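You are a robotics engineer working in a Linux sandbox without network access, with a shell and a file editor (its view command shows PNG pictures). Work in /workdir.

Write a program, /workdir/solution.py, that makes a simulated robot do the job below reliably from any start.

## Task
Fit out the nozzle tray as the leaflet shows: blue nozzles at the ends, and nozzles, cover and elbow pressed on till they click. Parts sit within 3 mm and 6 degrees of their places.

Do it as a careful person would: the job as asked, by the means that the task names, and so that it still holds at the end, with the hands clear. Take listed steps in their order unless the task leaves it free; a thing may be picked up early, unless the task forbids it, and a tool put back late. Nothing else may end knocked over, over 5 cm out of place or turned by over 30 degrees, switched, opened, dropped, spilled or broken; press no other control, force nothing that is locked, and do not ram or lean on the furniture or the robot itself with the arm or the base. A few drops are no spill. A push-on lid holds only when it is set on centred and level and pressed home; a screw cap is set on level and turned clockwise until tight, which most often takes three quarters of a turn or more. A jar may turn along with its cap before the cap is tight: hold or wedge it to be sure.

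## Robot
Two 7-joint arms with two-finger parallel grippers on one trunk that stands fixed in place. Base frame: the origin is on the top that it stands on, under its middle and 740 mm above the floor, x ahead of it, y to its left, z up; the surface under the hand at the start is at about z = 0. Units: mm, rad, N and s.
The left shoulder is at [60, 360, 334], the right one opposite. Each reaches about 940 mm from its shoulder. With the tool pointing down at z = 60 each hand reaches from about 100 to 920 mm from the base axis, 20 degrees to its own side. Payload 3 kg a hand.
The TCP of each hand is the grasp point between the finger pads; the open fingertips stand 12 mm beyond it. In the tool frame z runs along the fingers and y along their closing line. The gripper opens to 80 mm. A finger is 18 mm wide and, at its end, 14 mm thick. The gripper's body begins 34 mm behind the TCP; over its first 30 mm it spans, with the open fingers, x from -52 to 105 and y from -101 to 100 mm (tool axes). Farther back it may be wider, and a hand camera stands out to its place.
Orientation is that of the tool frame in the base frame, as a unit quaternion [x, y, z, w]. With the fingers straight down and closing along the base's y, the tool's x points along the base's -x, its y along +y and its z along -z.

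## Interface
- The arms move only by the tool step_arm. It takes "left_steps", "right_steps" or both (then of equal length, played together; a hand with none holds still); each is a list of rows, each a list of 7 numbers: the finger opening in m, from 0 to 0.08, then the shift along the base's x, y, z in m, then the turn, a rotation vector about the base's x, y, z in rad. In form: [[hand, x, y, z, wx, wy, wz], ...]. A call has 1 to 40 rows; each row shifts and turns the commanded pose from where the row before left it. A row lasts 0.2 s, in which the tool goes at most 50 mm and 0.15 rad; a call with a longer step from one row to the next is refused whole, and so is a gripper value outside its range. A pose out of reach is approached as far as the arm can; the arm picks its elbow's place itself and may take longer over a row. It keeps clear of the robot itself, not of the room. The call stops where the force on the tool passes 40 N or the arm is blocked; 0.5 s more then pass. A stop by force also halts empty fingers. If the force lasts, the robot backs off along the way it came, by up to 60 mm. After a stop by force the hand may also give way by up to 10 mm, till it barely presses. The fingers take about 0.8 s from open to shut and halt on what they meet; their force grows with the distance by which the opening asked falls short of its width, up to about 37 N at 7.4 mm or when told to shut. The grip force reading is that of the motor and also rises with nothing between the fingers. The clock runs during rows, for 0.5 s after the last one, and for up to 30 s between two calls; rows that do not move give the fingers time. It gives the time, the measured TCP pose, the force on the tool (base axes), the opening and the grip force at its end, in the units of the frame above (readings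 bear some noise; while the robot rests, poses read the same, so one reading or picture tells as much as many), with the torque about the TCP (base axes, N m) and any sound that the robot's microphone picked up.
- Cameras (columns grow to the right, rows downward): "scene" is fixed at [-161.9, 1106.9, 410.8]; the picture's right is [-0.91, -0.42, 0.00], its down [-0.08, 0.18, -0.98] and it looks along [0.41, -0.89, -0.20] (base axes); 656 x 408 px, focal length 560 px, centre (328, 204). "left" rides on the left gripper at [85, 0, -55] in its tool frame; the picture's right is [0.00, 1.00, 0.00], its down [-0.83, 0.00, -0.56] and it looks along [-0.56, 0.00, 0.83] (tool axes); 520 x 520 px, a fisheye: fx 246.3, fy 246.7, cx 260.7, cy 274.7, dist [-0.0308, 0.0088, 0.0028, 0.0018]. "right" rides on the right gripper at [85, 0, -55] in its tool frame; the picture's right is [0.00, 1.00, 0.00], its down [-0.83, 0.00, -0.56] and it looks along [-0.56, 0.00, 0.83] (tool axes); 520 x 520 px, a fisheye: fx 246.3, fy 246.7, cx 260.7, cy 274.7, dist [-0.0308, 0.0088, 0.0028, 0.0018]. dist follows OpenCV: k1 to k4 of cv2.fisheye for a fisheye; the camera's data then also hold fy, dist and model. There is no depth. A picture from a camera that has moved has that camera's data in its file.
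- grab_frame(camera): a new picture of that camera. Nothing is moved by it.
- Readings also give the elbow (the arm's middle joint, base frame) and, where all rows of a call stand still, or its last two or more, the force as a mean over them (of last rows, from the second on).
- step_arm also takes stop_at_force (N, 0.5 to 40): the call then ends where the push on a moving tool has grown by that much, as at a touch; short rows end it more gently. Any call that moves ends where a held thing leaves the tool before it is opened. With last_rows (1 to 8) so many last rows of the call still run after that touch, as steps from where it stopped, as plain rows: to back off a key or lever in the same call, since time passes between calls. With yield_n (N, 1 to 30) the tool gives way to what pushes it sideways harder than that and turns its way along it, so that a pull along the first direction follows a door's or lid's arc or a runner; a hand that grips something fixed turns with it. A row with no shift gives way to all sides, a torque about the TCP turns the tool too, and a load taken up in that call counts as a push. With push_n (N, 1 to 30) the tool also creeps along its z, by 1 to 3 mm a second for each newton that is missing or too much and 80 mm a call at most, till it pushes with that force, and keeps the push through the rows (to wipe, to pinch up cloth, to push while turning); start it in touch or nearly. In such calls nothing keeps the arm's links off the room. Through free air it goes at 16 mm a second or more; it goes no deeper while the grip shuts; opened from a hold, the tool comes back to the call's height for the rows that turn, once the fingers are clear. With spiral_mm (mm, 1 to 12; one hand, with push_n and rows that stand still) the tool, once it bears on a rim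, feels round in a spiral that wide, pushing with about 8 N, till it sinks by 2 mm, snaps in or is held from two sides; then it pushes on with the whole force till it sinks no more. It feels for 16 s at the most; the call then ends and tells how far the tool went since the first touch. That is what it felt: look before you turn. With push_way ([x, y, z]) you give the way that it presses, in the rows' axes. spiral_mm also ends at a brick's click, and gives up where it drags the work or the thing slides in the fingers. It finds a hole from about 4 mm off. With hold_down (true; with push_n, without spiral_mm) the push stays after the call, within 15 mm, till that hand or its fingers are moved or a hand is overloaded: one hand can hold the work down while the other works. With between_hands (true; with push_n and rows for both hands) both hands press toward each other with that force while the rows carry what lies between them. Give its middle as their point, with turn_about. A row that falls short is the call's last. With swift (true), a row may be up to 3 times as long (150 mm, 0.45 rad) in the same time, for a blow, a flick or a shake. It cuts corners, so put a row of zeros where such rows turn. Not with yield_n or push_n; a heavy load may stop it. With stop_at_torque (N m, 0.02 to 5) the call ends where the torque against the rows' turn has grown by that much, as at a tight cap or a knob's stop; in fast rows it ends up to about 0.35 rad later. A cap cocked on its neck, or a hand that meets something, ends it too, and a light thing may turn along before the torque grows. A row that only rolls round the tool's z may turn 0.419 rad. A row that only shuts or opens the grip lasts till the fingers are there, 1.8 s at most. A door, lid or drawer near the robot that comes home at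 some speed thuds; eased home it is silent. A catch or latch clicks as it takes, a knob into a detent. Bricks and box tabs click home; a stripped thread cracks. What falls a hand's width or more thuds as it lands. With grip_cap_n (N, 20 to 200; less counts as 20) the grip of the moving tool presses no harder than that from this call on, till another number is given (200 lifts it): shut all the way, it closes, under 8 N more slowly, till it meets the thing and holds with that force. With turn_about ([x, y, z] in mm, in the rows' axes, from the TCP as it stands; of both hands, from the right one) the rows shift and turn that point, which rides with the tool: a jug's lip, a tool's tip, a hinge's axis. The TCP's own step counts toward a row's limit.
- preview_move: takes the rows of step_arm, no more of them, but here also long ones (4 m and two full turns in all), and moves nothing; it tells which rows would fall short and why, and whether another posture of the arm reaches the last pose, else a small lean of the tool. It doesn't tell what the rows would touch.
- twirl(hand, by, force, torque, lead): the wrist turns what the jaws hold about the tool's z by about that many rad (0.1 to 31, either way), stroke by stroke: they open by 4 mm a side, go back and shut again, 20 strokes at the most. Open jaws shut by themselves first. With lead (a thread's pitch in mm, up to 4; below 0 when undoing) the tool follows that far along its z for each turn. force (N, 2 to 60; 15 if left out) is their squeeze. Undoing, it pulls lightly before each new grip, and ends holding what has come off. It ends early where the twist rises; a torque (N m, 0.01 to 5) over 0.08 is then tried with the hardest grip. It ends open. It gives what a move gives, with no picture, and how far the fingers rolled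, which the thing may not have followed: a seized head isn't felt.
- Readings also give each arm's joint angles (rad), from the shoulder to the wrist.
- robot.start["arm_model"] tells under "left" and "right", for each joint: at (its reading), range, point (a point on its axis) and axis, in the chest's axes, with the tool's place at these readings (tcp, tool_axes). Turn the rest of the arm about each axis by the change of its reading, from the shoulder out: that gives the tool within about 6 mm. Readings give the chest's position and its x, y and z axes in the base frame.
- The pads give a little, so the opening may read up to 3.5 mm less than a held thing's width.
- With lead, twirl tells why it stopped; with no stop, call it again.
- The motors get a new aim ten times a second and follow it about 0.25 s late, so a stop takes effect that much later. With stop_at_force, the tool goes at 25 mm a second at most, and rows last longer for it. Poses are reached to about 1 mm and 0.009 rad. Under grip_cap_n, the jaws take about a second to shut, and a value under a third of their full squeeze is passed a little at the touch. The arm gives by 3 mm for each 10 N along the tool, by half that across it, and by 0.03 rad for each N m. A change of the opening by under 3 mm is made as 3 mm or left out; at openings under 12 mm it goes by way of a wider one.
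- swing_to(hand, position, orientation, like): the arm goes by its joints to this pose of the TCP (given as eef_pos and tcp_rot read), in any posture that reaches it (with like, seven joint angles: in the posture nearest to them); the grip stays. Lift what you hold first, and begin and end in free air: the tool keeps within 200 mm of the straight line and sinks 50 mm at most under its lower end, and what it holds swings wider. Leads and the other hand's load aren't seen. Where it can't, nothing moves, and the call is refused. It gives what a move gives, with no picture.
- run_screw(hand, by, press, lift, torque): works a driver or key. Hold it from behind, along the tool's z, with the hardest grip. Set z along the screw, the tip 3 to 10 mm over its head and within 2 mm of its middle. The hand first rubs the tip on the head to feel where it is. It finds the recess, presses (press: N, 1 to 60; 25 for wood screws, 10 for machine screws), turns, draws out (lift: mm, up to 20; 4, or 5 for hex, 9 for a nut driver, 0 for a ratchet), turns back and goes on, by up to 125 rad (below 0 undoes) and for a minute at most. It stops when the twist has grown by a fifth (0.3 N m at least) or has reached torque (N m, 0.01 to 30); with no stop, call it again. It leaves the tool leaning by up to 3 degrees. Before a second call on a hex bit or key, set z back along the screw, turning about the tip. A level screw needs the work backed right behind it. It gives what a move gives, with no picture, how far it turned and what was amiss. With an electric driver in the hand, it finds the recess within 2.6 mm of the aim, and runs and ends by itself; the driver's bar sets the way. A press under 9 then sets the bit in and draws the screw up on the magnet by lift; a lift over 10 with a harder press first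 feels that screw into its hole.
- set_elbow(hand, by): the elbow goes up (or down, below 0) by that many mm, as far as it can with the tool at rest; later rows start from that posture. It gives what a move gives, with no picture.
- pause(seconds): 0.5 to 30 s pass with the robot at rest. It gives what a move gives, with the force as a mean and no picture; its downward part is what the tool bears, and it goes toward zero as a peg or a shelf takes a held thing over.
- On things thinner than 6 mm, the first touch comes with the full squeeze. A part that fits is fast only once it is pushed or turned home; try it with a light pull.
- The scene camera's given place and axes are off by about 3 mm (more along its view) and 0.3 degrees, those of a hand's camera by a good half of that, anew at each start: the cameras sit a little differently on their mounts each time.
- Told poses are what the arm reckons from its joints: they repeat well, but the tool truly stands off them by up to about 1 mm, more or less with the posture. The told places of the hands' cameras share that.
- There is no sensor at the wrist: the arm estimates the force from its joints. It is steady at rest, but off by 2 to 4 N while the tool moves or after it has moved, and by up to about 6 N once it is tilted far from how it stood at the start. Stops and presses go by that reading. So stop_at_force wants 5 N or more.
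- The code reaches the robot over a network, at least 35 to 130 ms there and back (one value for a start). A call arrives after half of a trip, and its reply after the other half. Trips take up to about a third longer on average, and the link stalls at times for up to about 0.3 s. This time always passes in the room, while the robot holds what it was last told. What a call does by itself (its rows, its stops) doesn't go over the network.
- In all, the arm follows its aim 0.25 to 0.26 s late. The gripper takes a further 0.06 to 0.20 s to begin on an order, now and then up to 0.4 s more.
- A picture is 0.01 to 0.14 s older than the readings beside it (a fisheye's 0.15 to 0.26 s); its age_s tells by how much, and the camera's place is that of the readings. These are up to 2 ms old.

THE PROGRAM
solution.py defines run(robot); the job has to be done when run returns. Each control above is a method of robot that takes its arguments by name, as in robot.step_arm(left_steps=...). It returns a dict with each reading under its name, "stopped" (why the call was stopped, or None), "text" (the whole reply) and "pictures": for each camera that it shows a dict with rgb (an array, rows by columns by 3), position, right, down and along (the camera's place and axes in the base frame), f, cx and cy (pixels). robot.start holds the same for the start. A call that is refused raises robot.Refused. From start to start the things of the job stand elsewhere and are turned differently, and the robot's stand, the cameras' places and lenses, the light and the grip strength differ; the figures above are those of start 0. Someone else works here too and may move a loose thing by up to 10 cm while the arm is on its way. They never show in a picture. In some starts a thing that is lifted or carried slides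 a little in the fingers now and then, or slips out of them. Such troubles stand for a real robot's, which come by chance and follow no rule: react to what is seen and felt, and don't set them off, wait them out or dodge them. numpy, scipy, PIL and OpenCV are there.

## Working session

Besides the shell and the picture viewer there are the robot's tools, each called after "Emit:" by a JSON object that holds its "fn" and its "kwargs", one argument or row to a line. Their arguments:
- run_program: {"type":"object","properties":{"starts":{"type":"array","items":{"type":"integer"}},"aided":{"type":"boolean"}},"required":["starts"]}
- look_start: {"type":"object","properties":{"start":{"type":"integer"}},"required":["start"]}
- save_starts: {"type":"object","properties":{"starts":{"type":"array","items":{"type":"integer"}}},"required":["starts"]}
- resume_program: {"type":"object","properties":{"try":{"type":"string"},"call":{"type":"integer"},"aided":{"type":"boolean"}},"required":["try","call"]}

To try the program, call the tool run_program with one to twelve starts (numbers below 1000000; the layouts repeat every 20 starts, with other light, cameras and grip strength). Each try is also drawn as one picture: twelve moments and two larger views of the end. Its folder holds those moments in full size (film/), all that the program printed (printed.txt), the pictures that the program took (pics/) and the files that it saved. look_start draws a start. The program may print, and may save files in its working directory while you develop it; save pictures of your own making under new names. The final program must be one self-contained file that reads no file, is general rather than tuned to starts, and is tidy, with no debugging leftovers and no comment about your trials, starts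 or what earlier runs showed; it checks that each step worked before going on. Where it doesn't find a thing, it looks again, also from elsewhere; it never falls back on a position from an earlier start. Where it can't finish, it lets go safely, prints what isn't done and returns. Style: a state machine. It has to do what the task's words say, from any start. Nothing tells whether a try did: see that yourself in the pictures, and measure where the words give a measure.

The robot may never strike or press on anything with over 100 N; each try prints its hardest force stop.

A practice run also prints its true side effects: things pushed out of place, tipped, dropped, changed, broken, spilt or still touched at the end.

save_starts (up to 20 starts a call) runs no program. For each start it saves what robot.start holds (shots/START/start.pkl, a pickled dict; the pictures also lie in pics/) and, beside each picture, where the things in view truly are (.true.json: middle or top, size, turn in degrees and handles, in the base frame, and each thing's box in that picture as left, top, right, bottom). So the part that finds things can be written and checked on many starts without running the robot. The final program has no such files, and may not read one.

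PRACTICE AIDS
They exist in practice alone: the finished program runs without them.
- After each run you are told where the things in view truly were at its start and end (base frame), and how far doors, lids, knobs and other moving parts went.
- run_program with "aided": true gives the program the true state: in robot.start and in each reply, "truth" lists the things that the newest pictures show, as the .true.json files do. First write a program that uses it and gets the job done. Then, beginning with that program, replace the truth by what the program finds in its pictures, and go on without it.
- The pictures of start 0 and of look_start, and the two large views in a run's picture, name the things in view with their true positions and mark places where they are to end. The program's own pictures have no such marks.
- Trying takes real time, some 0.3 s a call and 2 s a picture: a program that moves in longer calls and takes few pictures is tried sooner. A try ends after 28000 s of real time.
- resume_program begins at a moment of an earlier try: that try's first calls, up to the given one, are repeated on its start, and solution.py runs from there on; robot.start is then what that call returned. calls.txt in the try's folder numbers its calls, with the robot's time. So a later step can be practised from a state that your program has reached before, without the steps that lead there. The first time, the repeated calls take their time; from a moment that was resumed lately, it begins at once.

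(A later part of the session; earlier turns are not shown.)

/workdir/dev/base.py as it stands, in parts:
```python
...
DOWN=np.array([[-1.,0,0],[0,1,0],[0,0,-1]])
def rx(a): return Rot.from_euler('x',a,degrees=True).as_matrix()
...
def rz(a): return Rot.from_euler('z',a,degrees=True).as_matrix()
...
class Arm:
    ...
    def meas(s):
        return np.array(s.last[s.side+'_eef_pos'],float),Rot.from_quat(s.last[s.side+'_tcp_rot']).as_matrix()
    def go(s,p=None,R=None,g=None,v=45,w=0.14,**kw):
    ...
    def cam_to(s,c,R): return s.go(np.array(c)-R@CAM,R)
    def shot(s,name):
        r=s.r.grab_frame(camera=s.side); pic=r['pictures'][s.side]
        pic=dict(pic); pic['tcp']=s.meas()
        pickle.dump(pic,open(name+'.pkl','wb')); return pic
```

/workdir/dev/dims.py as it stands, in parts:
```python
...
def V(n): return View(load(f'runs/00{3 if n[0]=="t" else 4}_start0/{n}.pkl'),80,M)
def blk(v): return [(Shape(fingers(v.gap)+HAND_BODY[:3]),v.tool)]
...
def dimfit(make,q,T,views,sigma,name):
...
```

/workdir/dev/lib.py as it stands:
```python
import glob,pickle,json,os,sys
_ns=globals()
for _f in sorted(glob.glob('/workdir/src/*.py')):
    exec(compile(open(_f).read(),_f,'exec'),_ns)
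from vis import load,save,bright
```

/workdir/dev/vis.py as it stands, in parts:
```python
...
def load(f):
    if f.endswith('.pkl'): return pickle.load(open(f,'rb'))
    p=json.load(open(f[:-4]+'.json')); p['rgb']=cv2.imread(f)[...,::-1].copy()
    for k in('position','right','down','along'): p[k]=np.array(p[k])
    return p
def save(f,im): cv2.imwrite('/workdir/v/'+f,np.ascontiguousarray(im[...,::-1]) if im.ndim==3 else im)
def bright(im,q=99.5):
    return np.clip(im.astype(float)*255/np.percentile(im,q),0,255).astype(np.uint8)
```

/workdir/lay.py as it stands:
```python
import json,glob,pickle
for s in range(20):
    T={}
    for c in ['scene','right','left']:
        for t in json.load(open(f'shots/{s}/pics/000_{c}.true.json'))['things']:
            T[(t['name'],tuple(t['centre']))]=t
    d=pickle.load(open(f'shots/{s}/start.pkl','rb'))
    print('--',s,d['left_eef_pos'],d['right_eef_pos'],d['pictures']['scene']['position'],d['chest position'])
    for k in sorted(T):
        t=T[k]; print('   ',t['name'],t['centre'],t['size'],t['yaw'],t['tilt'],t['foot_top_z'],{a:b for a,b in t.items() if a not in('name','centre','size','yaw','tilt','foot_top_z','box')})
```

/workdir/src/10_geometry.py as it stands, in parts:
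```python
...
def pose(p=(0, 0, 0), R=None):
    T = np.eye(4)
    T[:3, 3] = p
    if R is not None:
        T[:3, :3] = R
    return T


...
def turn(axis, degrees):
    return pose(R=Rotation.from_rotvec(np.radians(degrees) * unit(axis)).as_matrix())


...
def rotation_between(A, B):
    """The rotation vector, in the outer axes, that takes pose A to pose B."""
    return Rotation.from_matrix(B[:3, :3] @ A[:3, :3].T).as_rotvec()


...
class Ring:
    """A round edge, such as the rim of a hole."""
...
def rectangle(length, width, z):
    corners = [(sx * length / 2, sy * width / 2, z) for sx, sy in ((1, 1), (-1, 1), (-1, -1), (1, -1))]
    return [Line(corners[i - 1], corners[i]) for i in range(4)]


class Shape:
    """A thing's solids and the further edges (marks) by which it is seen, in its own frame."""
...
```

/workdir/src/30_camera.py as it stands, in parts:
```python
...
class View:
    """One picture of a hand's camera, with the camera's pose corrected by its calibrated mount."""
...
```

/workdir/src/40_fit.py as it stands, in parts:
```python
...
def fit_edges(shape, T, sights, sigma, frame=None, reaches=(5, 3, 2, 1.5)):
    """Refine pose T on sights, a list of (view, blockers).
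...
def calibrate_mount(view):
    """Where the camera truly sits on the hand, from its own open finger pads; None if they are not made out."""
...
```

View /workdir/v/a.png

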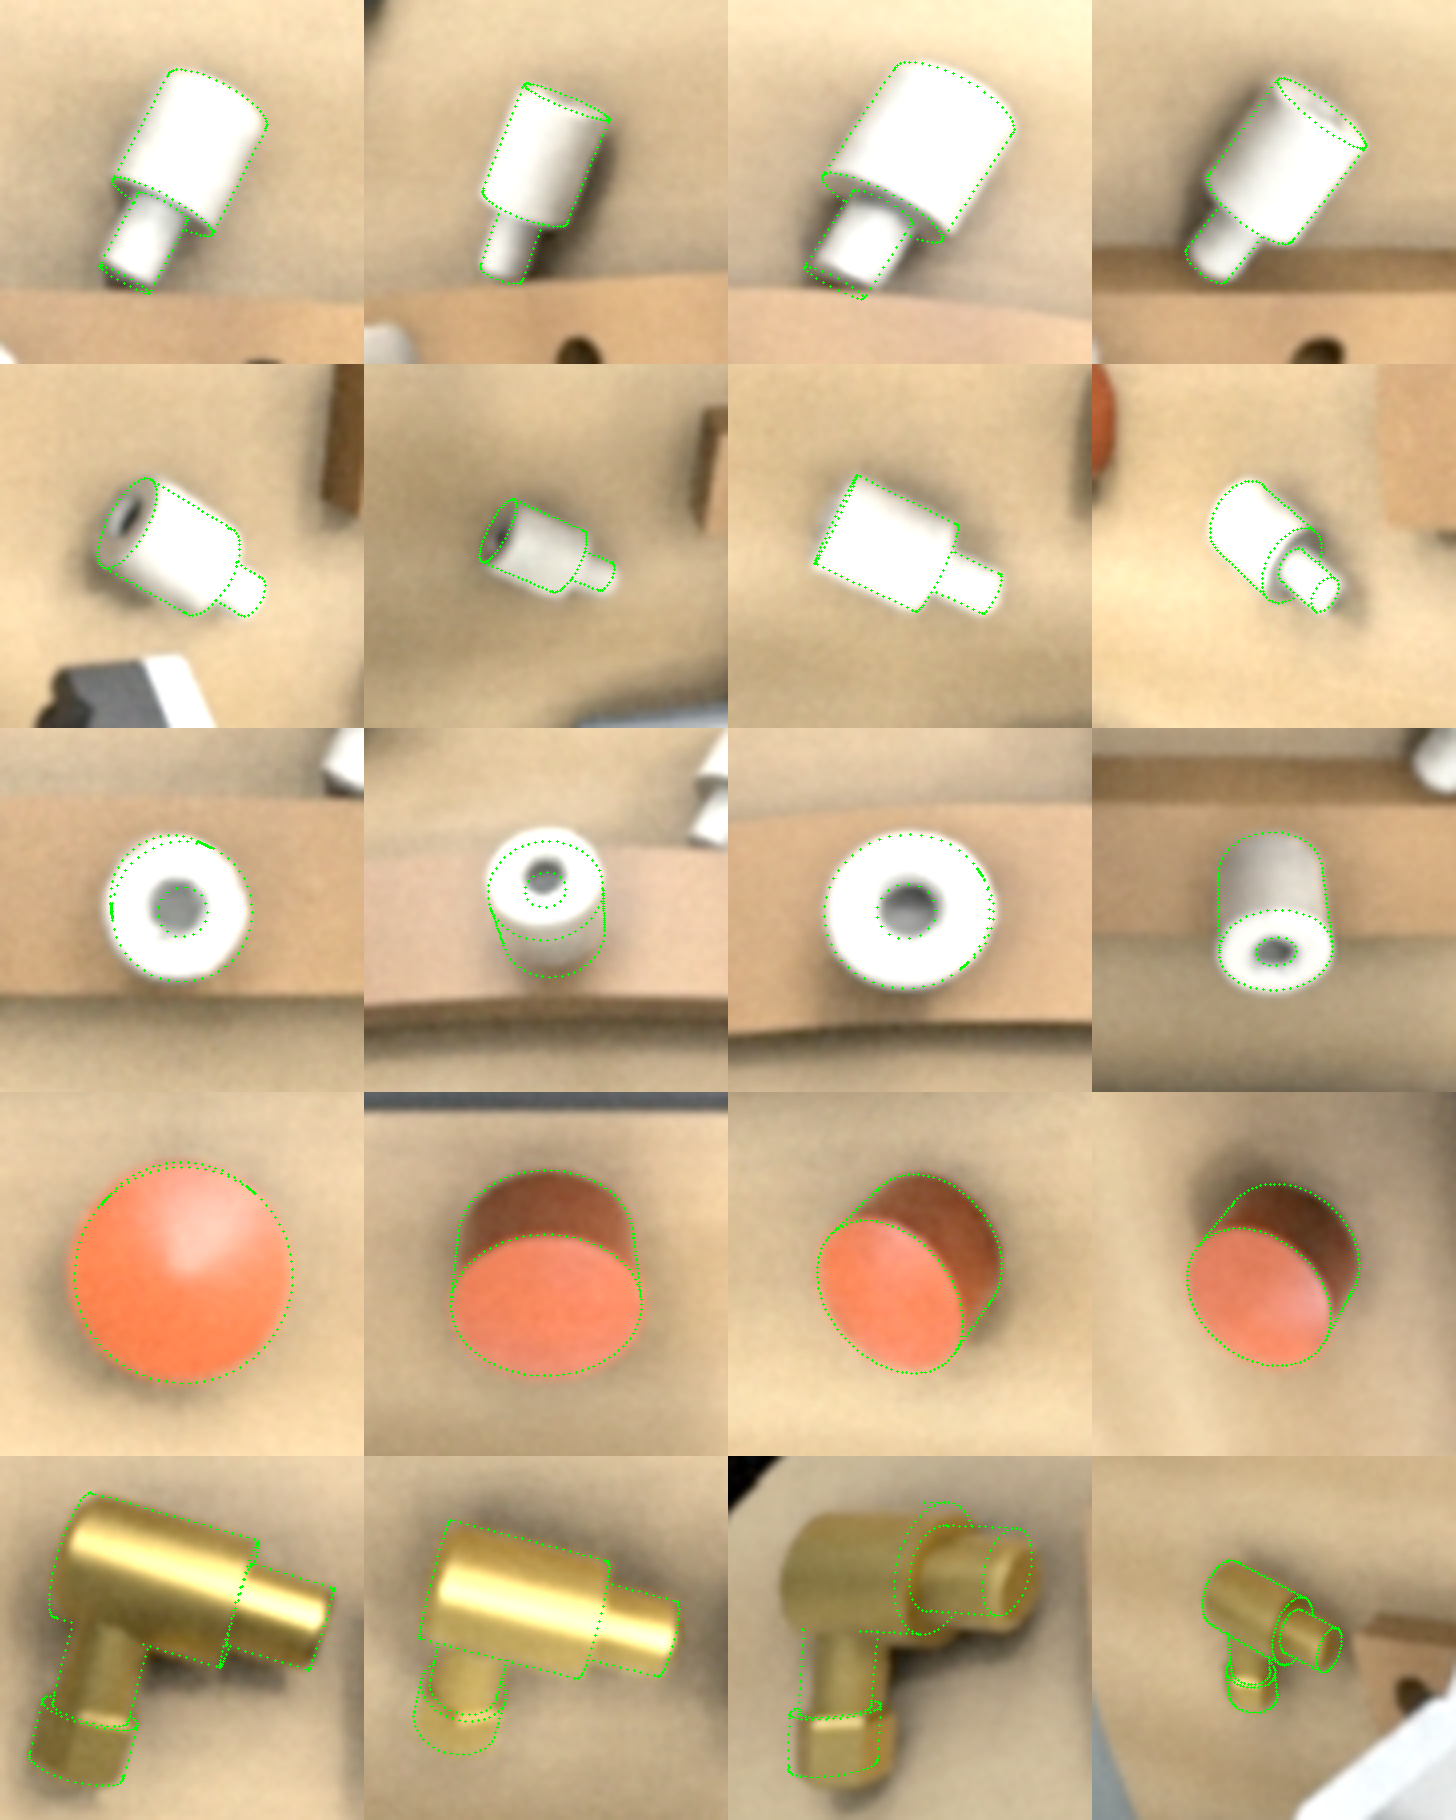

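```bash
cd /workdir; cat > dev/dims2.py <<'E'
import sys; sys.path.insert(0,'dev')
from dims import *
K=lambda x,y,z:pose((x,y,z))@turn(EZ,-90)
H=[-124,-80,-36,36,80,124]
liner=lambda q:Shape([Rod((0,0,0),(0,0,q[0]),q[1]),Box((-q[2]/2,-q[3]/2,-3),(q[2]/2,q[3]/2,0))],rectangle(q[2],q[3],0)+[Ring((s*h,0,0),q[7]) for h in q[4:7] for s in(1,-1)],step=2)
rack=lambda q:Shape([],rectangle(q[0],q[1],0)+[Ring(((i-2.5)*q[2],0,0),q[3]) for i in (0,1,2,4,5)],step=2)
cover=lambda q:Shape([Rod((0,0,0),(0,0,q[0]),q[1]),Box((-q[2]/2,-q[3]/2,-3),(q[2]/2,q[3]/2,0))],rectangle(q[2],q[3],0)+[Ring((0,0,q[0]),q[4])],step=2)
def tray(q):
    L,W,t,fl,r=q
    walls=[Box((-L/2,s*W/2,-46),(L/2,s*(W/2-t),0)) for s in(1,-1)]+[Box((s*L/2,-W/2,-46),(s*(L/2-t),W/2,0)) for s in(1,-1)]
    return Shape(walls,rectangle(L,W,0)+rectangle(L-2*t,W-2*t,0)+[Ring((h,0,-fl),r) for h in H],step=2)
for name,mk,q,T,names in [('liner',liner,[17,7,292,54,36,80,124,5],K(440,80,23),('top8','o4','top0')),('rack',rack,[264,26,44,4.5],K(340,90,25),('top7','top8','top9','o4','o5','top0')),
    ('cover',cover,[14,11,300,62,6.2],K(440,-300,23),('top5','o0','top0')),('tray',tray,[300,62,2,29,4],K(250,-110,58),('top1','top2','top3','top6','o2','o3','o6','o7','top0'))]:
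    dimfit(mk,q,T,[V(n) for n in names],[2,2,2,.5,.5,1],name)
    for n in names:
        v=V(n); f=fit_edges(mk(q),T,[(v,blk(v))],[2,2,2,.3,.3,.5])
        print('   ',n,v.tool[:3,3].round(),(f.T[:3,3]-T[:3,3]).round(2),np.degrees(rotation_between(T,f.T)).round(2),round(f.support,2))
E
python3 dev/dims2.py
```

```text
liner dims [ 17.18   6.72 291.07  53.85  35.86  79.7  123.43   4.84] at [439.59  78.96  25.46] x [-0.002 -1.    -0.005] z [-0.05  -0.005  0.999] support 0.79 res 0.21
    top8 [454.  79.  86.] [-0.24 -1.11  1.96] [ 0.14 -0.44 -0.14] 0.97
    o4 [431.  79.  85.] [ 1.34 -0.71  1.97] [ 0.36 -0.34 -0.04] 0.94
    top0 [ 364. -111.  246.] [ 0.59 -1.2   3.11] [ 0.07 -0.16 -0.23] 0.91
rack dims [270.05  26.12  44.12   4.6 ] at [341.55  88.74  24.79] x [-0.002 -1.    -0.009] z [-0.016 -0.009  1.   ] support 0.76 res 0.21
    top7 [384.  59.  66.] [ 1.55 -1.32  0.13] [ 0.2  -0.02 -0.24] 0.91
    top8 [454.  79.  86.] [ 0.26 -0.84  0.62] [ 0.11  0.13 -0.12] 0.9
    top9 [384. 198.  65.] [ 1.59 -1.46 -0.29] [ 0.31 -0.03 -0.22] 0.92
    o4 [431.  79.  85.] [ 1.66 -0.36  0.61] [ 0.25  0.   -0.05] 0.97
    o5 [330.  58.  85.] [ 0.93 -1.01  0.27] [ 0.27 -0.15 -0.25] 0.89
    top0 [ 364. -111.  246.] [ 1.41 -0.07  0.32] [ 0.14  0.02 -0.26] 0.84
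cover dims [ 14.94  11.77 296.8   61.77   6.46] at [ 440.14 -300.85   23.02] x [-0.001 -1.    -0.003] z [ 0.004 -0.003  1.   ] support 0.83 res 0.19
    top5 [ 474. -302.   86.] [ 0.18 -0.97 -1.61] [ 0.15 -0.14 -0.09] 0.87
    o0 [ 431. -302.   80.] [ 1.3  -0.68 -1.14] [ 0.18 -0.46 -0.03] 0.86
    top0 [ 364. -111.  246.] [-0.62 -0.04 -0.52] [ 0.35 -0.21  0.06] 0.89
tray dims [300.32  61.8    2.91  27.82   4.07] at [ 250.41 -110.89   57.81] x [-0.002 -1.    -0.001] z [-0.015 -0.     1.   ] support 0.64 res 0.29
    top1 [ 283. -111.  105.] [ 1.21 -0.44 -0.82] [ 0.32 -0.08 -0.16] 0.48
    top2 [ 283. -221.  105.] [ 0.62 -1.32 -0.68] [0.35 0.01 0.05] 0.55
    top3 [283.  -1. 105.] [ 0.37 -1.17 -1.21] [-0.03  0.04  0.01] 0.47
    top6 [ 369. -155.   66.] [-0.27 -1.62 -1.11] [ 0.04 -0.2  -0.02] 0.62
    o2 [ 322. -155.   80.] [ 1.01 -1.12 -0.7 ] [ 0.02  0.08 -0.13] 0.58
    o3 [350. -62.  85.] [ 0.46 -1.28 -0.03] [ 0.09 -0.11 -0.1 ] 0.7
    o6 [ 251. -152.  100.] [ 0.8  -0.05 -0.61] [ 0.05  0.1  -0.04] 0.57
    o7 [251. -22. 100.] [-0.35 -0.53  0.17] [ 0.06  0.02 -0.03] 0.46
    top0 [ 364. -111.  246.] [ 1.46 -0.59 -1.33] [ 0.2   0.12 -0.41] 0.5
```

```bash
cd /workdir; cat dev/base.py > solution.py; cat >> solution.py <<'E'
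def brief(r,side):
    t=[l for l in r['text'].split('\n') if not l.startswith(('left_','right_','chest','time_s','left j','right j'))]
    print('  t',r['time_s'],r[side+'_eef_pos'],r[side+'_tcp_rot'],'F',r[side+'_ft_force'],'gap',r[side+'_finger_gap'],r[side+'_grasp_force'],'stop',r['stopped'],t,[k for k in r if 'sound' in k or 'heard' in k])
def run(robot):
    R=Arm(robot,'right'); L=Arm(robot,'left')
    R.go([400,-450,300])
    L.go([440,80,200]); L.go([360,80,90]); L.go([440,80,90],g=30); L.shot('a0'); L.shot('a1'); robot.pause(seconds=1); L.shot('a2')
    for d in [(.3,0,0)]*4+[(-.3,0,0)]*6+[(0,.5,0)]*3+[(0,-.5,0)]*4:
        L.go(L.p+d); print(L.p, L.last['left_eef_pos'], L.last['left_ft_force'])
    L.go([440,80,40]); brief(L.last,'left'); L.shot('b0')
    L.go(g=0); brief(L.last,'left')
    L.go([440,80,90]); brief(L.last,'left'); robot.pause(seconds=.5); L.shot('b1')
    L.go([250,-110,90]); robot.pause(seconds=.5); L.shot('b2')
    L.go([250,-110,81]); robot.pause(seconds=.5); L.shot('b3');brief(L.last,'left')
    L.go([250,-110,47],v=5,stop_at_force=8); brief(L.last,'left'); L.shot('b4')
    L.go(g=30); L.go([250,-110,110]); brief(L.last,'left')
    R90=rz(-90)@DOWN
    L.go([340,68,110],R90); L.go([340,68,70]);robot.pause(seconds=.5); L.shot('c0'); L.go([340,68,40]); L.go(g=0); brief(L.last,'left')
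    L.go([340,68,100]);robot.pause(seconds=.5); L.shot('c1')
    L.go([250,-74,100]); L.go([250,-74,66]); robot.pause(seconds=.5); L.shot('c2'); brief(L.last,'left')
    for k in range(22):
        L.go(L.p-[0,0,1]); brief(L.last,'left')
        if L.last['stopped'] or L.last['left_ft_force'][2]>33: break
    L.shot('c3')
    L.go(g=22); L.go(L.p+[0,0,50]); robot.pause(seconds=.5); L.shot('c4')
E
```

```text
(no output)
```

Emit:
{"fn": "run_program", "kwargs": {
  "starts": [0],
  "aided": true
}}

```text
start 0: the program ran to its end; ended at 68 s after 81 calls; force stops 0; side effects: none; picture: runs/007_start0/film.png
truly, at the start (base frame, mm): tray liner middle [440.0, 80.0, 30.0], turned -90.0 degrees; splash cone middle [332.0, -154.0, 23.0], turned 41.0 degrees; white drip nozzle middle [351.0, 245.0, 20.0], turned 82.0 degrees; white drip nozzle middle [312.0, 99.0, 20.0], turned -26.0 degrees; blue drip nozzle middle [371.0, 178.0, 20.0], turned 35.0 degrees; white drip nozzle middle [340.0, 68.0, 28.0], turned -90.0 degrees; white drip nozzle middle [360.0, -76.0, 20.0], turned 59.0 degrees; blue drip nozzle middle [385.0, -7.0, 20.0], turned 105.0 degrees; tray cover middle [440.0, -300.0, 25.0], turned -90.0 degrees; feed elbow middle [331.0, -387.0, 20.0], turned -18.0 degrees; tray leaflet middle [624.0, -110.0, 133.0], turned -91.0 degrees; tray kit board middle [335.0, -110.0, 16.0], turned -90.0 degrees; nozzle tray middle [250.0, -110.0, 35.0], turned -90.0 degrees
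truly, at the end (base frame, mm): tray liner middle [250.0, -111.0, 40.0], turned -90.0 degrees; splash cone middle [332.0, -154.0, 23.0], turned 41.0 degrees; white drip nozzle middle [352.0, 245.0, 20.0], turned -8.0 degrees; white drip nozzle middle [312.0, 100.0, 20.0], turned 63.0 degrees; blue drip nozzle middle [372.0, 176.0, 20.0], turned -55.0 degrees; white drip nozzle middle [250.0, -75.0, 41.0], turned -90.0 degrees; white drip nozzle middle [361.0, -77.0, 20.0], turned -31.0 degrees; blue drip nozzle middle [387.0, -7.0, 20.0], turned 16.0 degrees; tray cover middle [440.0, -300.0, 25.0], turned -90.0 degrees; feed elbow middle [331.0, -387.0, 20.0], turned -18.0 degrees; nozzle tray middle [250.0, -110.0, 35.0], turned -90.0 degrees; tray kit board middle [335.0, -110.0, 16.0], turned -90.0 degrees; tray leaflet middle [624.0, -110.0, 133.0], turned -91.0 degrees
6 [249.2, -74.4, 65.2] [0.706, 0.708, 0.003, -0.001] F [-0.7, 0.4, 1.2] gap 15.3 37.1 stop None [] []
  t 48.5 [249.3, -74.3, 65.4] [0.706, 0.708, 0.003, -0.001] F [-0.5, 0.4, 1.2] gap 15.3 37.1 stop None [] []
  t 49.2 [249.3, -74.5, 63.8] [0.706, 0.708, 0.003, -0.001] F [-1.5, 0.7, 0.9] gap 15.3 37.5 stop None [] []
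  t 50.0 [249.3, -74.1, 62.7] [0.706, 0.708, 0.003, -0.001] F [-1.0, 0.5, -0.2] gap 15.3 36.8 stop None [] []
  t 50.8 [249.2, -74.2, 61.6] [0.706, 0.708, 0.003, -0.001] F [-0.4, 0.7, -1.1] gap 15.3 36.8 stop None [] []
  t 51.5 [249.1, -74.4, 60.5] [0.706, 0.708, 0.003, -0.001] F [-0.9, 0.6, 0.7] gap 15.3 37.1 stop None [] []
  t 52.3 [249.2, -74.5, 59.4] [0.706, 0.708, 0.003, -0.001] F [-0.8, 0.1, 0.8] gap 15.3 37.4 stop None [] []
  t 53.1 [249.4, -74.3, 58.6] [0.706, 0.708, 0.003, -0.001] F [1.2, 0.4, 1.3] gap 15.3 37.0 stop None [] []
  t 53.8 [249.5, -74.2, 58.0] [0.706, 0.708, 0.003, -0.001] F [-0.1, 0.5, 1.7] gap 15.3 37.1 stop None [] []
  t 54.6 [249.5, -74.2, 57.7] [0.706, 0.708, 0.003, -0.001] F [-0.4, 0.6, 2.9] gap 15.3 36.6 stop None [] []
  t 55.4 [249.5, -74.1, 57.2] [0.706, 0.708, 0.003, -0.001] F [-0.7, 2.1, 5.4] gap 15.3 37.3 stop None [] []
  t 56.1 [249.5, -74.1, 56.9] [0.706, 0.708, 0.003, -0.001] F [-1.0, 2.0, 6.2] gap 15.3 37.3 stop None [] []
  t 56.9 [249.5, -74.3, 55.8] [0.706, 0.708, 0.003, -0.001] F [-0.2, 3.1, 7.5] gap 15.3 37.2 stop None [] []
  t 57.6 [249.5, -74.4, 54.9] [0.706, 0.708, 0.003, -0.001] F [-1.5, 1.1, 5.2] gap 15.3 37.2 stop None [] []
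  t 58.4 [249.6, -74.2, 54.2] [0.706, 0.708, 0.003, -0.001] F [-1.0, 2.3, 7.2] gap 15.3 37.6 stop None [] []
  t 59.2 [249.6, -74.3, 54.2] [0.706, 0.708, 0.003, -0.001] F [-1.3, 2.9, 8.9] gap 15.3 37.3 stop None [] []
  t 59.9 [249.4, -74.5, 53.7] [0.706, 0.708, 0.003, -0.001] F [-1.4, 3.1, 10.4] gap 15.3 37.2 stop None [] []
  t 60.7 [249.4, -74.6, 53.3] [0.706, 0.708, 0.003, -0.001] F [-1.8, 4.8, 13.8] gap 15.3 37.4 stop None [] []
  t 61.5 [249.4, -74.8, 53.2] [0.706, 0.708, 0.003, -0.001] F [-2.0, 4.8, 14.6] gap 15.3 37.3 stop None [] []
  t 62.2 [249.5, -75.2, 52.7] [0.707, 0.708, 0.002, 0.001] F [-2.4, 2.4, 16.4] gap 15.3 37.0 stop None [] []
  t 63.0 [249.5, -75.3, 52.2] [0.707, 0.708, 0.003, 0.0] F [-3.7, 2.5, 18.6] gap 15.3 37.4 stop None [] []
  t 63.8 [249.6, -75.4, 52.2] [0.707, 0.708, 0.003, 0.0] F [-4.0, 2.8, 19.5] gap 15.3 37.0 stop None [] []
  t 64.5 [250.0, -75.7, 51.5] [0.707, 0.708, 0.002, 0.001] F [-4.3, 3.4, 20.8] gap 15.3 36.9 stop None [] []
```

```bash
cd /workdir; head -25 runs/007_start0/printed.txt | cut -c1-200; cat > dev/t9.py <<'E'
import sys; sys.path.insert(0,'dev')
from dims import *
K=lambda x,y,z:pose((x,y,z))@turn(EZ,-90)
H=[-124,-80,-36,36,80,124]
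LIN=Shape([Rod((0,0,0),(0,0,15),7),Box((-146,-27,-5),(146,27,0))],rectangle(292,54,0)+[Ring((h,0,0),5) for h in H],step=2)
ML=calibrate_mount(View(d['pictures']['left'],80)); print(ML[:3,3])
for n in('a0','a1','a2'):
    p=load(f'runs/007_start0/{n}.pkl'); v=View(p,30,ML); T=K(440,80,25); f=fit_edges(LIN,T,[(v,blk(v))],[2,2,2,.3,.3,.5])
    print(n,p['age_s'],v.tool[:3,3].round(1),p['tcp'][0],(f.T[:3,3]-T[:3,3]).round(2),np.degrees(rotation_between(T,f.T)).round(2),round(f.support,2))
ims=[bright(load(f'runs/007_start0/{n}.pkl')['rgb'],99.8) for n in('b1','b3','b4','c0','c2','c4')]
save('a.png',np.vstack([np.hstack(ims[:3]),np.hstack(ims[3:])]))
E
python3 dev/t9.py
```

```text
[440.3  80.   90. ] [439.8, 80.2, 89.8] [-1.5, -0.2, -1.5]
[440.6  80.   90. ] [440.6, 79.8, 89.8] [-1.0, 0.5, -0.6]
[440.9  80.   90. ] [440.6, 79.7, 90.0] [-0.9, 0.4, -0.6]
[441.2  80.   90. ] [440.6, 79.7, 89.9] [-1.0, 0.4, -0.7]
[440.9  80.   90. ] [440.6, 79.7, 89.9] [-0.9, 0.5, -0.6]
[440.6  80.   90. ] [440.6, 79.7, 89.9] [-0.9, 0.5, -0.6]
[440.3  80.   90. ] [440.6, 79.7, 89.9] [-0.9, 0.5, -0.7]
[440.  80.  90.] [440.6, 79.7, 89.9] [-0.9, 0.5, -0.6]
[439.7  80.   90. ] [439.6, 79.2, 90.0] [-0.9, 1.0, 0.6]
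[439.4  80.   90. ] [439.3, 80.4, 90.0] [-1.3, -1.2, -0.7]
[439.4  80.5  90. ] [439.3, 80.3, 90.0] [-1.2, -1.2, -0.7]
[439.4  81.   90. ] [439.3, 80.3, 90.0] [-1.3, -1.1, -0.7]
[439.4  81.5  90. ] [438.8, 81.2, 89.8] [-1.0, -1.1, -0.3]
[439.4  81.   90. ] [438.9, 81.1, 89.8] [-1.1, -1.1, -0.2]
[439.4  80.5  90. ] [439.3, 80.1, 89.9] [-0.4, 0.2, 0.3]
[439.4  80.   90. ] [439.3, 80.2, 89.9] [-0.4, 0.2, 0.3]
[439.4  79.5  90. ] [439.6, 79.2, 89.9] [-0.8, -0.2, 0.6]
  t 21.9 [440.1, 80.2, 40.0] [0.001, 1.0, 0.001, 0.001] F [-1.8, -0.2, 1.4] gap 30.6 0.0 stop None [] []
  t 23.1 [440.0, 80.1, 40.4] [0.001, 1.0, 0.0, 0.001] F [-1.8, -0.2, 1.1] gap 12.6 36.7 stop None [] []
  t 24.1 [440.2, 80.1, 90.3] [0.001, 1.0, 0.0, 0.001] F [-2.4, 0.7, -0.1] gap 12.6 36.7 stop None [] []
  t 30.3 [249.5, -110.2, 81.0] [0.001, 1.0, 0.0, 0.002] F [-1.2, -0.8, -0.1] gap 12.6 36.9 stop None [] []
STOP stopped in row 7 (left hand): the force on the tool changed by as much as was asked; the commanded pose now lies on the row's line, as far along as the tool got
  t 33.7 [250.4, -110.6, 50.1] [0.001, 1.0, 0.0, 0.001] F [-0.3, 0.0, 0.8] gap 12.9 37.5 stop stopped in row 7 (left hand): the force on the tool changed by as much as was asked; the commanded pose no
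  t 35.7 [249.6, -109.5, 109.5] [0.0, 1.0, 0.0, 0.002] F [0.5, 0.3, -0.1] gap 29.9 0.2 stop None [] []
  t 42.4 [339.5, 68.2, 39.2] [0.706, 0.708, 0.003, -0.001] F [-1.2, -0.5, 1.0] gap 15.3 36.7 stop None [] []
[ 86.13968317   0.86758189 -58.51395399]
a0 0.182 [439.3  80.   89.6] [440.3  80.2  89.9] [-0.59  0.51 -1.62] [-0.   -0.08  0.04] 0.92
a1 0.165 [439.2  79.9  89.6] [440.3  80.2  89.9] [-0.88  0.23 -1.52] [ 0.01 -0.22  0.06] 0.92
a2 0.185 [438.9  79.9  89.6] [440.3  80.2  89.9] [-0.61 -0.06 -1.42] [ 0.02 -0.07  0.08] 0.9
```

View /workdir/v/a.png

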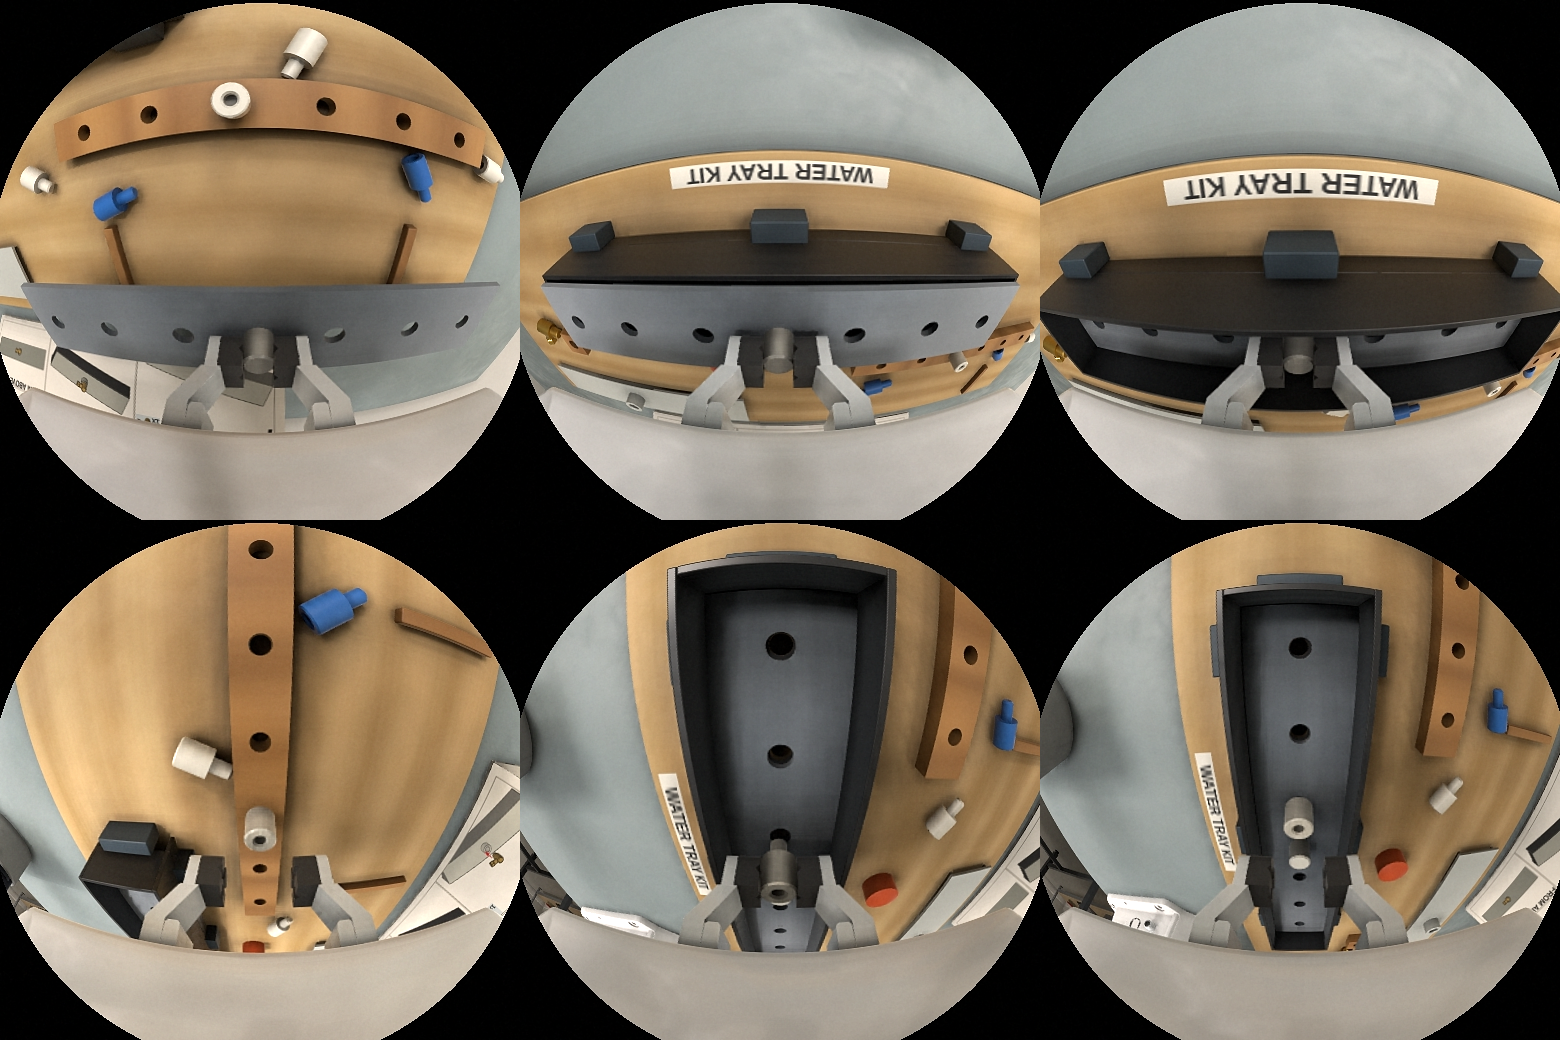

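```bash
cd /workdir; tail -8 runs/007_start0/calls.txt; cat dev/base.py > solution.py; cat >> solution.py <<'E'
def brief(r,side):
    t=[l for l in r['text'].split('\n') if not l.startswith(('left_','right_','chest','time_s','left j','right j'))]
    print('  t',r['time_s'],r[side+'_eef_pos'],r[side+'_tcp_rot'],'F',r[side+'_ft_force'],'gap',r[side+'_finger_gap'],r[side+'_grasp_force'],'stop',r['stopped'],t,[k for k in r if 'sound' in k or 'heard' in k])
def run(robot):
    L=Arm(robot,'left'); L.g=0
    for k in range(10):
        L.go(L.p-[0,0,1]); brief(L.last,'left')
        if L.last['stopped'] or L.last['left_ft_force'][2]>36: break
    L.shot('c3')
    L.go(L.p+[0,0,8]); brief(L.last,'left')
    L.go(g=20); L.go(L.p+[0,0,50]); robot.pause(seconds=.5); L.shot('c4')
    L.go([250,-74,75],g=0); L.go([250,-74,60],v=2,stop_at_force=8);brief(L.last,'left')
    r=robot.step_arm(left_steps=[[0,0,0,0,0,0,0]]*10,push_n=30); brief(r,'left'); print(r['text'])
    r=robot.step_arm(left_steps=[[0,0,0,0.03,0,0,0]]); brief(r,'left'); L.last=r; L.shot('c5')
E
```

```text
74 63.0 s step_arm
75 63.8 s step_arm
76 64.5 s step_arm
77 64.7 s grab_frame
78 66.2 s step_arm
79 67.1 s step_arm
80 68.2 s pause
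81 68.2 s grab_frame
```

Emit:
{"fn": "resume_program", "kwargs": {
  "try": "007_start0",
  "call": 76,
  "aided": true
}}

```text
start 0: the program ran to its end; ended at 83 s after 21 calls; force stops 0; side effects: none; picture: runs/008_start0/film.png
truly, at the start (base frame, mm): tray liner middle [440.0, 80.0, 30.0], turned -90.0 degrees; splash cone middle [332.0, -154.0, 23.0], turned 41.0 degrees; white drip nozzle middle [351.0, 245.0, 20.0], turned 82.0 degrees; white drip nozzle middle [312.0, 99.0, 20.0], turned -26.0 degrees; blue drip nozzle middle [371.0, 178.0, 20.0], turned 35.0 degrees; white drip nozzle middle [340.0, 68.0, 28.0], turned -90.0 degrees; white drip nozzle middle [360.0, -76.0, 20.0], turned 59.0 degrees; blue drip nozzle middle [385.0, -7.0, 20.0], turned 105.0 degrees; tray cover middle [440.0, -300.0, 25.0], turned -90.0 degrees; feed elbow middle [331.0, -387.0, 20.0], turned -18.0 degrees; tray leaflet middle [624.0, -110.0, 133.0], turned -91.0 degrees; tray kit board middle [335.0, -110.0, 16.0], turned -90.0 degrees; nozzle tray middle [250.0, -110.0, 35.0], turned -90.0 degrees
truly, at the end (base frame, mm): tray liner middle [250.0, -111.0, 40.0], turned -90.0 degrees; splash cone middle [332.0, -154.0, 23.0], turned 41.0 degrees; white drip nozzle middle [352.0, 245.0, 20.0], turned -8.0 degrees; white drip nozzle middle [312.0, 100.0, 20.0], turned 63.0 degrees; blue drip nozzle middle [372.0, 176.0, 20.0], turned -55.0 degrees; white drip nozzle middle [250.0, -75.0, 37.0], turned -90.0 degrees; white drip nozzle middle [361.0, -77.0, 20.0], turned -31.0 degrees; blue drip nozzle middle [387.0, -7.0, 20.0], turned 16.0 degrees; tray cover middle [440.0, -300.0, 25.0], turned -90.0 degrees; feed elbow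 middle [331.0, -387.0, 20.0], turned -18.0 degrees; nozzle tray middle [250.0, -111.0, 35.0], turned -90.0 degrees; tray kit board middle [335.0, -110.0, 16.0], turned -90.0 degrees; tray leaflet middle [624.0, -110.0, 133.0], turned -91.0 degrees
 0.002, 0.003] F [-2.6, 3.2, 21.2] gap 15.3 37.4 stop None [] []
  t 68.4 [249.8, -75.7, 48.3] [0.707, 0.708, 0.002, 0.002] F [-4.3, 6.6, 24.7] gap 15.3 37.0 stop None [] []
  t 69.2 [249.8, -75.7, 48.1] [0.707, 0.708, 0.002, 0.003] F [-3.4, 4.9, 26.3] gap 15.3 37.2 stop None [] []
  t 69.9 [249.6, -75.8, 47.3] [0.707, 0.708, 0.002, 0.003] F [-3.6, 4.4, 27.0] gap 15.3 37.5 stop None [] []
  t 70.7 [249.8, -75.8, 46.7] [0.707, 0.707, 0.002, 0.003] F [-3.5, 4.6, 27.6] gap 15.0 36.9 stop None [] []
  t 71.5 [249.8, -75.8, 46.6] [0.707, 0.708, 0.002, 0.003] F [-4.3, 6.6, 32.5] gap 15.0 37.1 stop None [] []
  t 72.2 [249.8, -75.8, 46.6] [0.707, 0.708, 0.002, 0.004] F [-4.8, 7.5, 35.2] gap 15.0 37.1 stop None [] []
  t 73.1 [249.8, -75.8, 46.7] [0.707, 0.708, 0.001, 0.004] F [-1.5, 0.0, 12.1] gap 15.0 36.8 stop None [] []
STOP stopped in row 4 (left hand): the force on the tool changed by as much as was asked; the commanded pose now lies on the row's line, as far along as the tool got
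  t 79.2 [249.7, -72.3, 65.1] [0.706, 0.708, 0.002, -0.001] F [-1.8, -0.4, 0.7] gap 0.0 28.0 stop stopped in row 4 (left hand): the force on the tool changed by as much as was asked; the commanded pose now lies on the row's line, as far along as the tool got ["stopped in row 4 (left hand): the force on the tool changed by as much as was asked; the commanded pose now lies on the row's line, as far along as the tool got"] []
  t 81.8 [250.1, -72.4, 64.7] [0.707, 0.708, 0.004, 0.0] F [-4.3, 10.2, 29.3] gap 0.0 27.8 stop None [] []
time_s: 81.8
left_eef_pos: [250.1, -72.4, 64.7]
left_tcp_rot: [0.707, 0.708, 0.004, 0.0]
left_ft_force: [-4.3, 10.2, 29.3]
left_mean force: [-5.45, 8.96, 27.61]
left_ft_torque: [0.2, -0.19, 0.0]
left_finger_gap: 0.0
left_grasp_force: 27.8
left_joint angles: [0.583, 0.384, 0.497, 2.454, -0.504, 0.394, -0.047]
left_elbow: [193.0, 225.0, 600.2]
right_eef_pos: [400.0, -449.7, 300.0]
right_tcp_rot: [-0.001, 1.0, 0.0, 0.0]
right_ft_force: [1.3, -0.6, 0.5]
right_mean force: [1.19, -0.56, 0.44]
right_ft_torque: [-0.08, 0.09, 0.07]
right_finger_gap: 79.9
right_grasp_force: 0.2
right_joint angles: [-0.091, -0.588, -0.164, 2.717, -0.106, 1.009, -0.171]
right_elbow: [-48.0, -364.0, 642.1]
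left joints allow a turn about the tool's z of: [4.014, -3.142]
chest position: [0.0, -0.1, 334.1]
chest axes: [[1.0, 0.0, 0.0002], [0.0, 1.0, -0.0001], [-0.0002, 0.0001, 1.0]]
  t 82.6 [249.8, -72.0, 83.7] [0.707, 0.707, 0.002, -0.001] F [-1.3, 0.5, -0.1] gap 0.0 27.3 stop None [] []
```

```bash
cd /workdir; head -6 runs/008_start0/printed.txt | cut -c1-250; tail -25 runs/008_start0/calls.txt | head -12
```

```text
  t 65.4 [249.5, -75.7, 49.1] [0.707, 0.708, 0.003, 0.002] F [-2.9, 1.4, 16.5] gap 15.3 36.8 stop None ['heard: snap'] ['heard']
  t 66.1 [249.8, -75.7, 48.4] [0.706, 0.708, 0.002, 0.001] F [-3.9, 5.9, 20.1] gap 15.3 37.1 stop None [] []
  t 66.9 [249.8, -75.7, 48.4] [0.706, 0.708, 0.002, 0.002] F [-3.5, 4.7, 19.2] gap 15.3 37.0 stop None [] []
  t 67.7 [249.8, -75.7, 48.4] [0.706, 0.708, 0.002, 0.003] F [-2.6, 3.2, 21.2] gap 15.3 37.4 stop None [] []
  t 68.4 [249.8, -75.7, 48.3] [0.707, 0.708, 0.002, 0.002] F [-4.3, 6.6, 24.7] gap 15.3 37.0 stop None [] []
  t 69.2 [249.8, -75.7, 48.1] [0.707, 0.708, 0.002, 0.003] F [-3.4, 4.9, 26.3] gap 15.3 37.2 stop None [] []
73 62.2 s step_arm
74 63.0 s step_arm
75 63.8 s step_arm
76 64.5 s step_arm
77 65.4 s step_arm
78 66.1 s step_arm
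79 66.9 s step_arm
80 67.7 s step_arm
81 68.4 s step_arm
82 69.2 s step_arm
83 69.9 s step_arm
84 70.7 s step_arm
```

```bash
cd /workdir
cat dev/base.py > solution.py; cat >> solution.py <<'E'
def brief(r,side):
    print('  t',r['time_s'],r[side+'_eef_pos'],r[side+'_tcp_rot'],'F',r[side+'_ft_force'],'gap',r[side+'_finger_gap'],(r['stopped'] or '')[:30],r.get('heard'))
def run(robot):
    L=Arm(robot,'left'); R=Arm(robot,'right')
    def B(): brief(L.last,'left')
    def press(n,lim=36):
        for k in range(n):
            L.go(L.p-[0,0,1.5]); B()
            if L.last['stopped'] or L.last['left_ft_force'][2]>lim or L.last.get('heard'): break
    def under(name,c):
        Rr=rx(62)@rz(90)@DOWN
        R.go([c[0],-350,250],rz(90)@DOWN); R.cam_to(c,Rr); R.last=robot.pause(seconds=.5); p=R.shot(name); p['other']=L.meas(); pickle.dump(p,open(name+'.pkl','wb')); R.go([c[0],-420,280],rz(90)@DOWN)
    L.go([250,-74,130]); L.go([332,-154,130],g=44); L.go([332,-154,30]); L.go(g=0); B(); L.go([332,-154,130]); L.shot('cone_in')
    L.go([400,0,330]); under('cone_under',[400,-170,220])
    L.go([250,-110,130]); L.go([250,-110,72]); L.shot('cone_over'); press(16,10); L.go(g=32); L.go([250,-110,130]); L.shot('cone_done')
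    R.go([400,-560,300])
    L.go([440,-300,130],DOWN,g=44); L.go([440,-300,37]); L.go(g=0); B(); L.go([440,-300,130]); L.shot('cover_in')
    L.go([400,0,330]); under('cover_under',[400,-220,200])
    L.go([250,-110,130]); L.go([250,-110,86]); L.shot('cover_over'); press(18); L.go(g=40); L.go([250,-110,130]); L.shot('cover_done')
    L.go([380,200,250],g=34)
    ax=np.array([-0.305,-0.952,0]); sh=np.array([323.3,-378.2,21])
    z=np.array([0,0,-1.]); x=-ax; RA=np.array([x,np.cross(z,x),z]).T
    p=sh-ax*11; R.go([p[0],p[1],130],DOWN,g=22); R.go(R=RA); R.go([p[0],p[1],60]); R.shot('el_hover'); R.go([p[0],p[1],27.5],v=10,stop_at_force=8); R.go(g=0); brief(R.last,'right'); R.go([p[0],p[1],130]); R.shot('el_inA')
    RH=rx(45)@rz(90)@DOWN; print(RH.round(2))
    R.go([390,-100,140],rz(30)@DOWN); R.go(R=RH); R.go([390,-50,125]); brief(R.last,'right'); print(R.last['right_joint angles'],R.last['right_elbow'])
    a=-RH[:,0]; c=R.p+RH[:,2]*6.5
    RB=rx(-45)@DOWN; print(RB.round(2),a)
    L.go(c+a*110,RB); L.go(c+a*62); B(); print(L.last['left_joint angles'],L.last['left_elbow']); L.shot('ho_standoff'); R.shot('ho_A')
    L.go(c+a*32,v=8,stop_at_force=8); B(); L.shot('ho_at'); L.go(g=0); B(); brief(L.last,'right'); R.go(g=24); R.go(R.p-RH[:,2]*50); L.shot('ho_done'); R.shot('ho_A2')
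    R.go([400,-400,280],DOWN)
    L.go([300,-60,160],DOWN); L.shot('el_inB'); L.go(R=rz(-90)@DOWN); L.go([250,-110,160]); L.go([250,-110,114]); L.shot('el_over'); press(20); L.go(g=30); L.go([250,-110,160]); L.shot('el_done')
E
```

```text
(no output)
```

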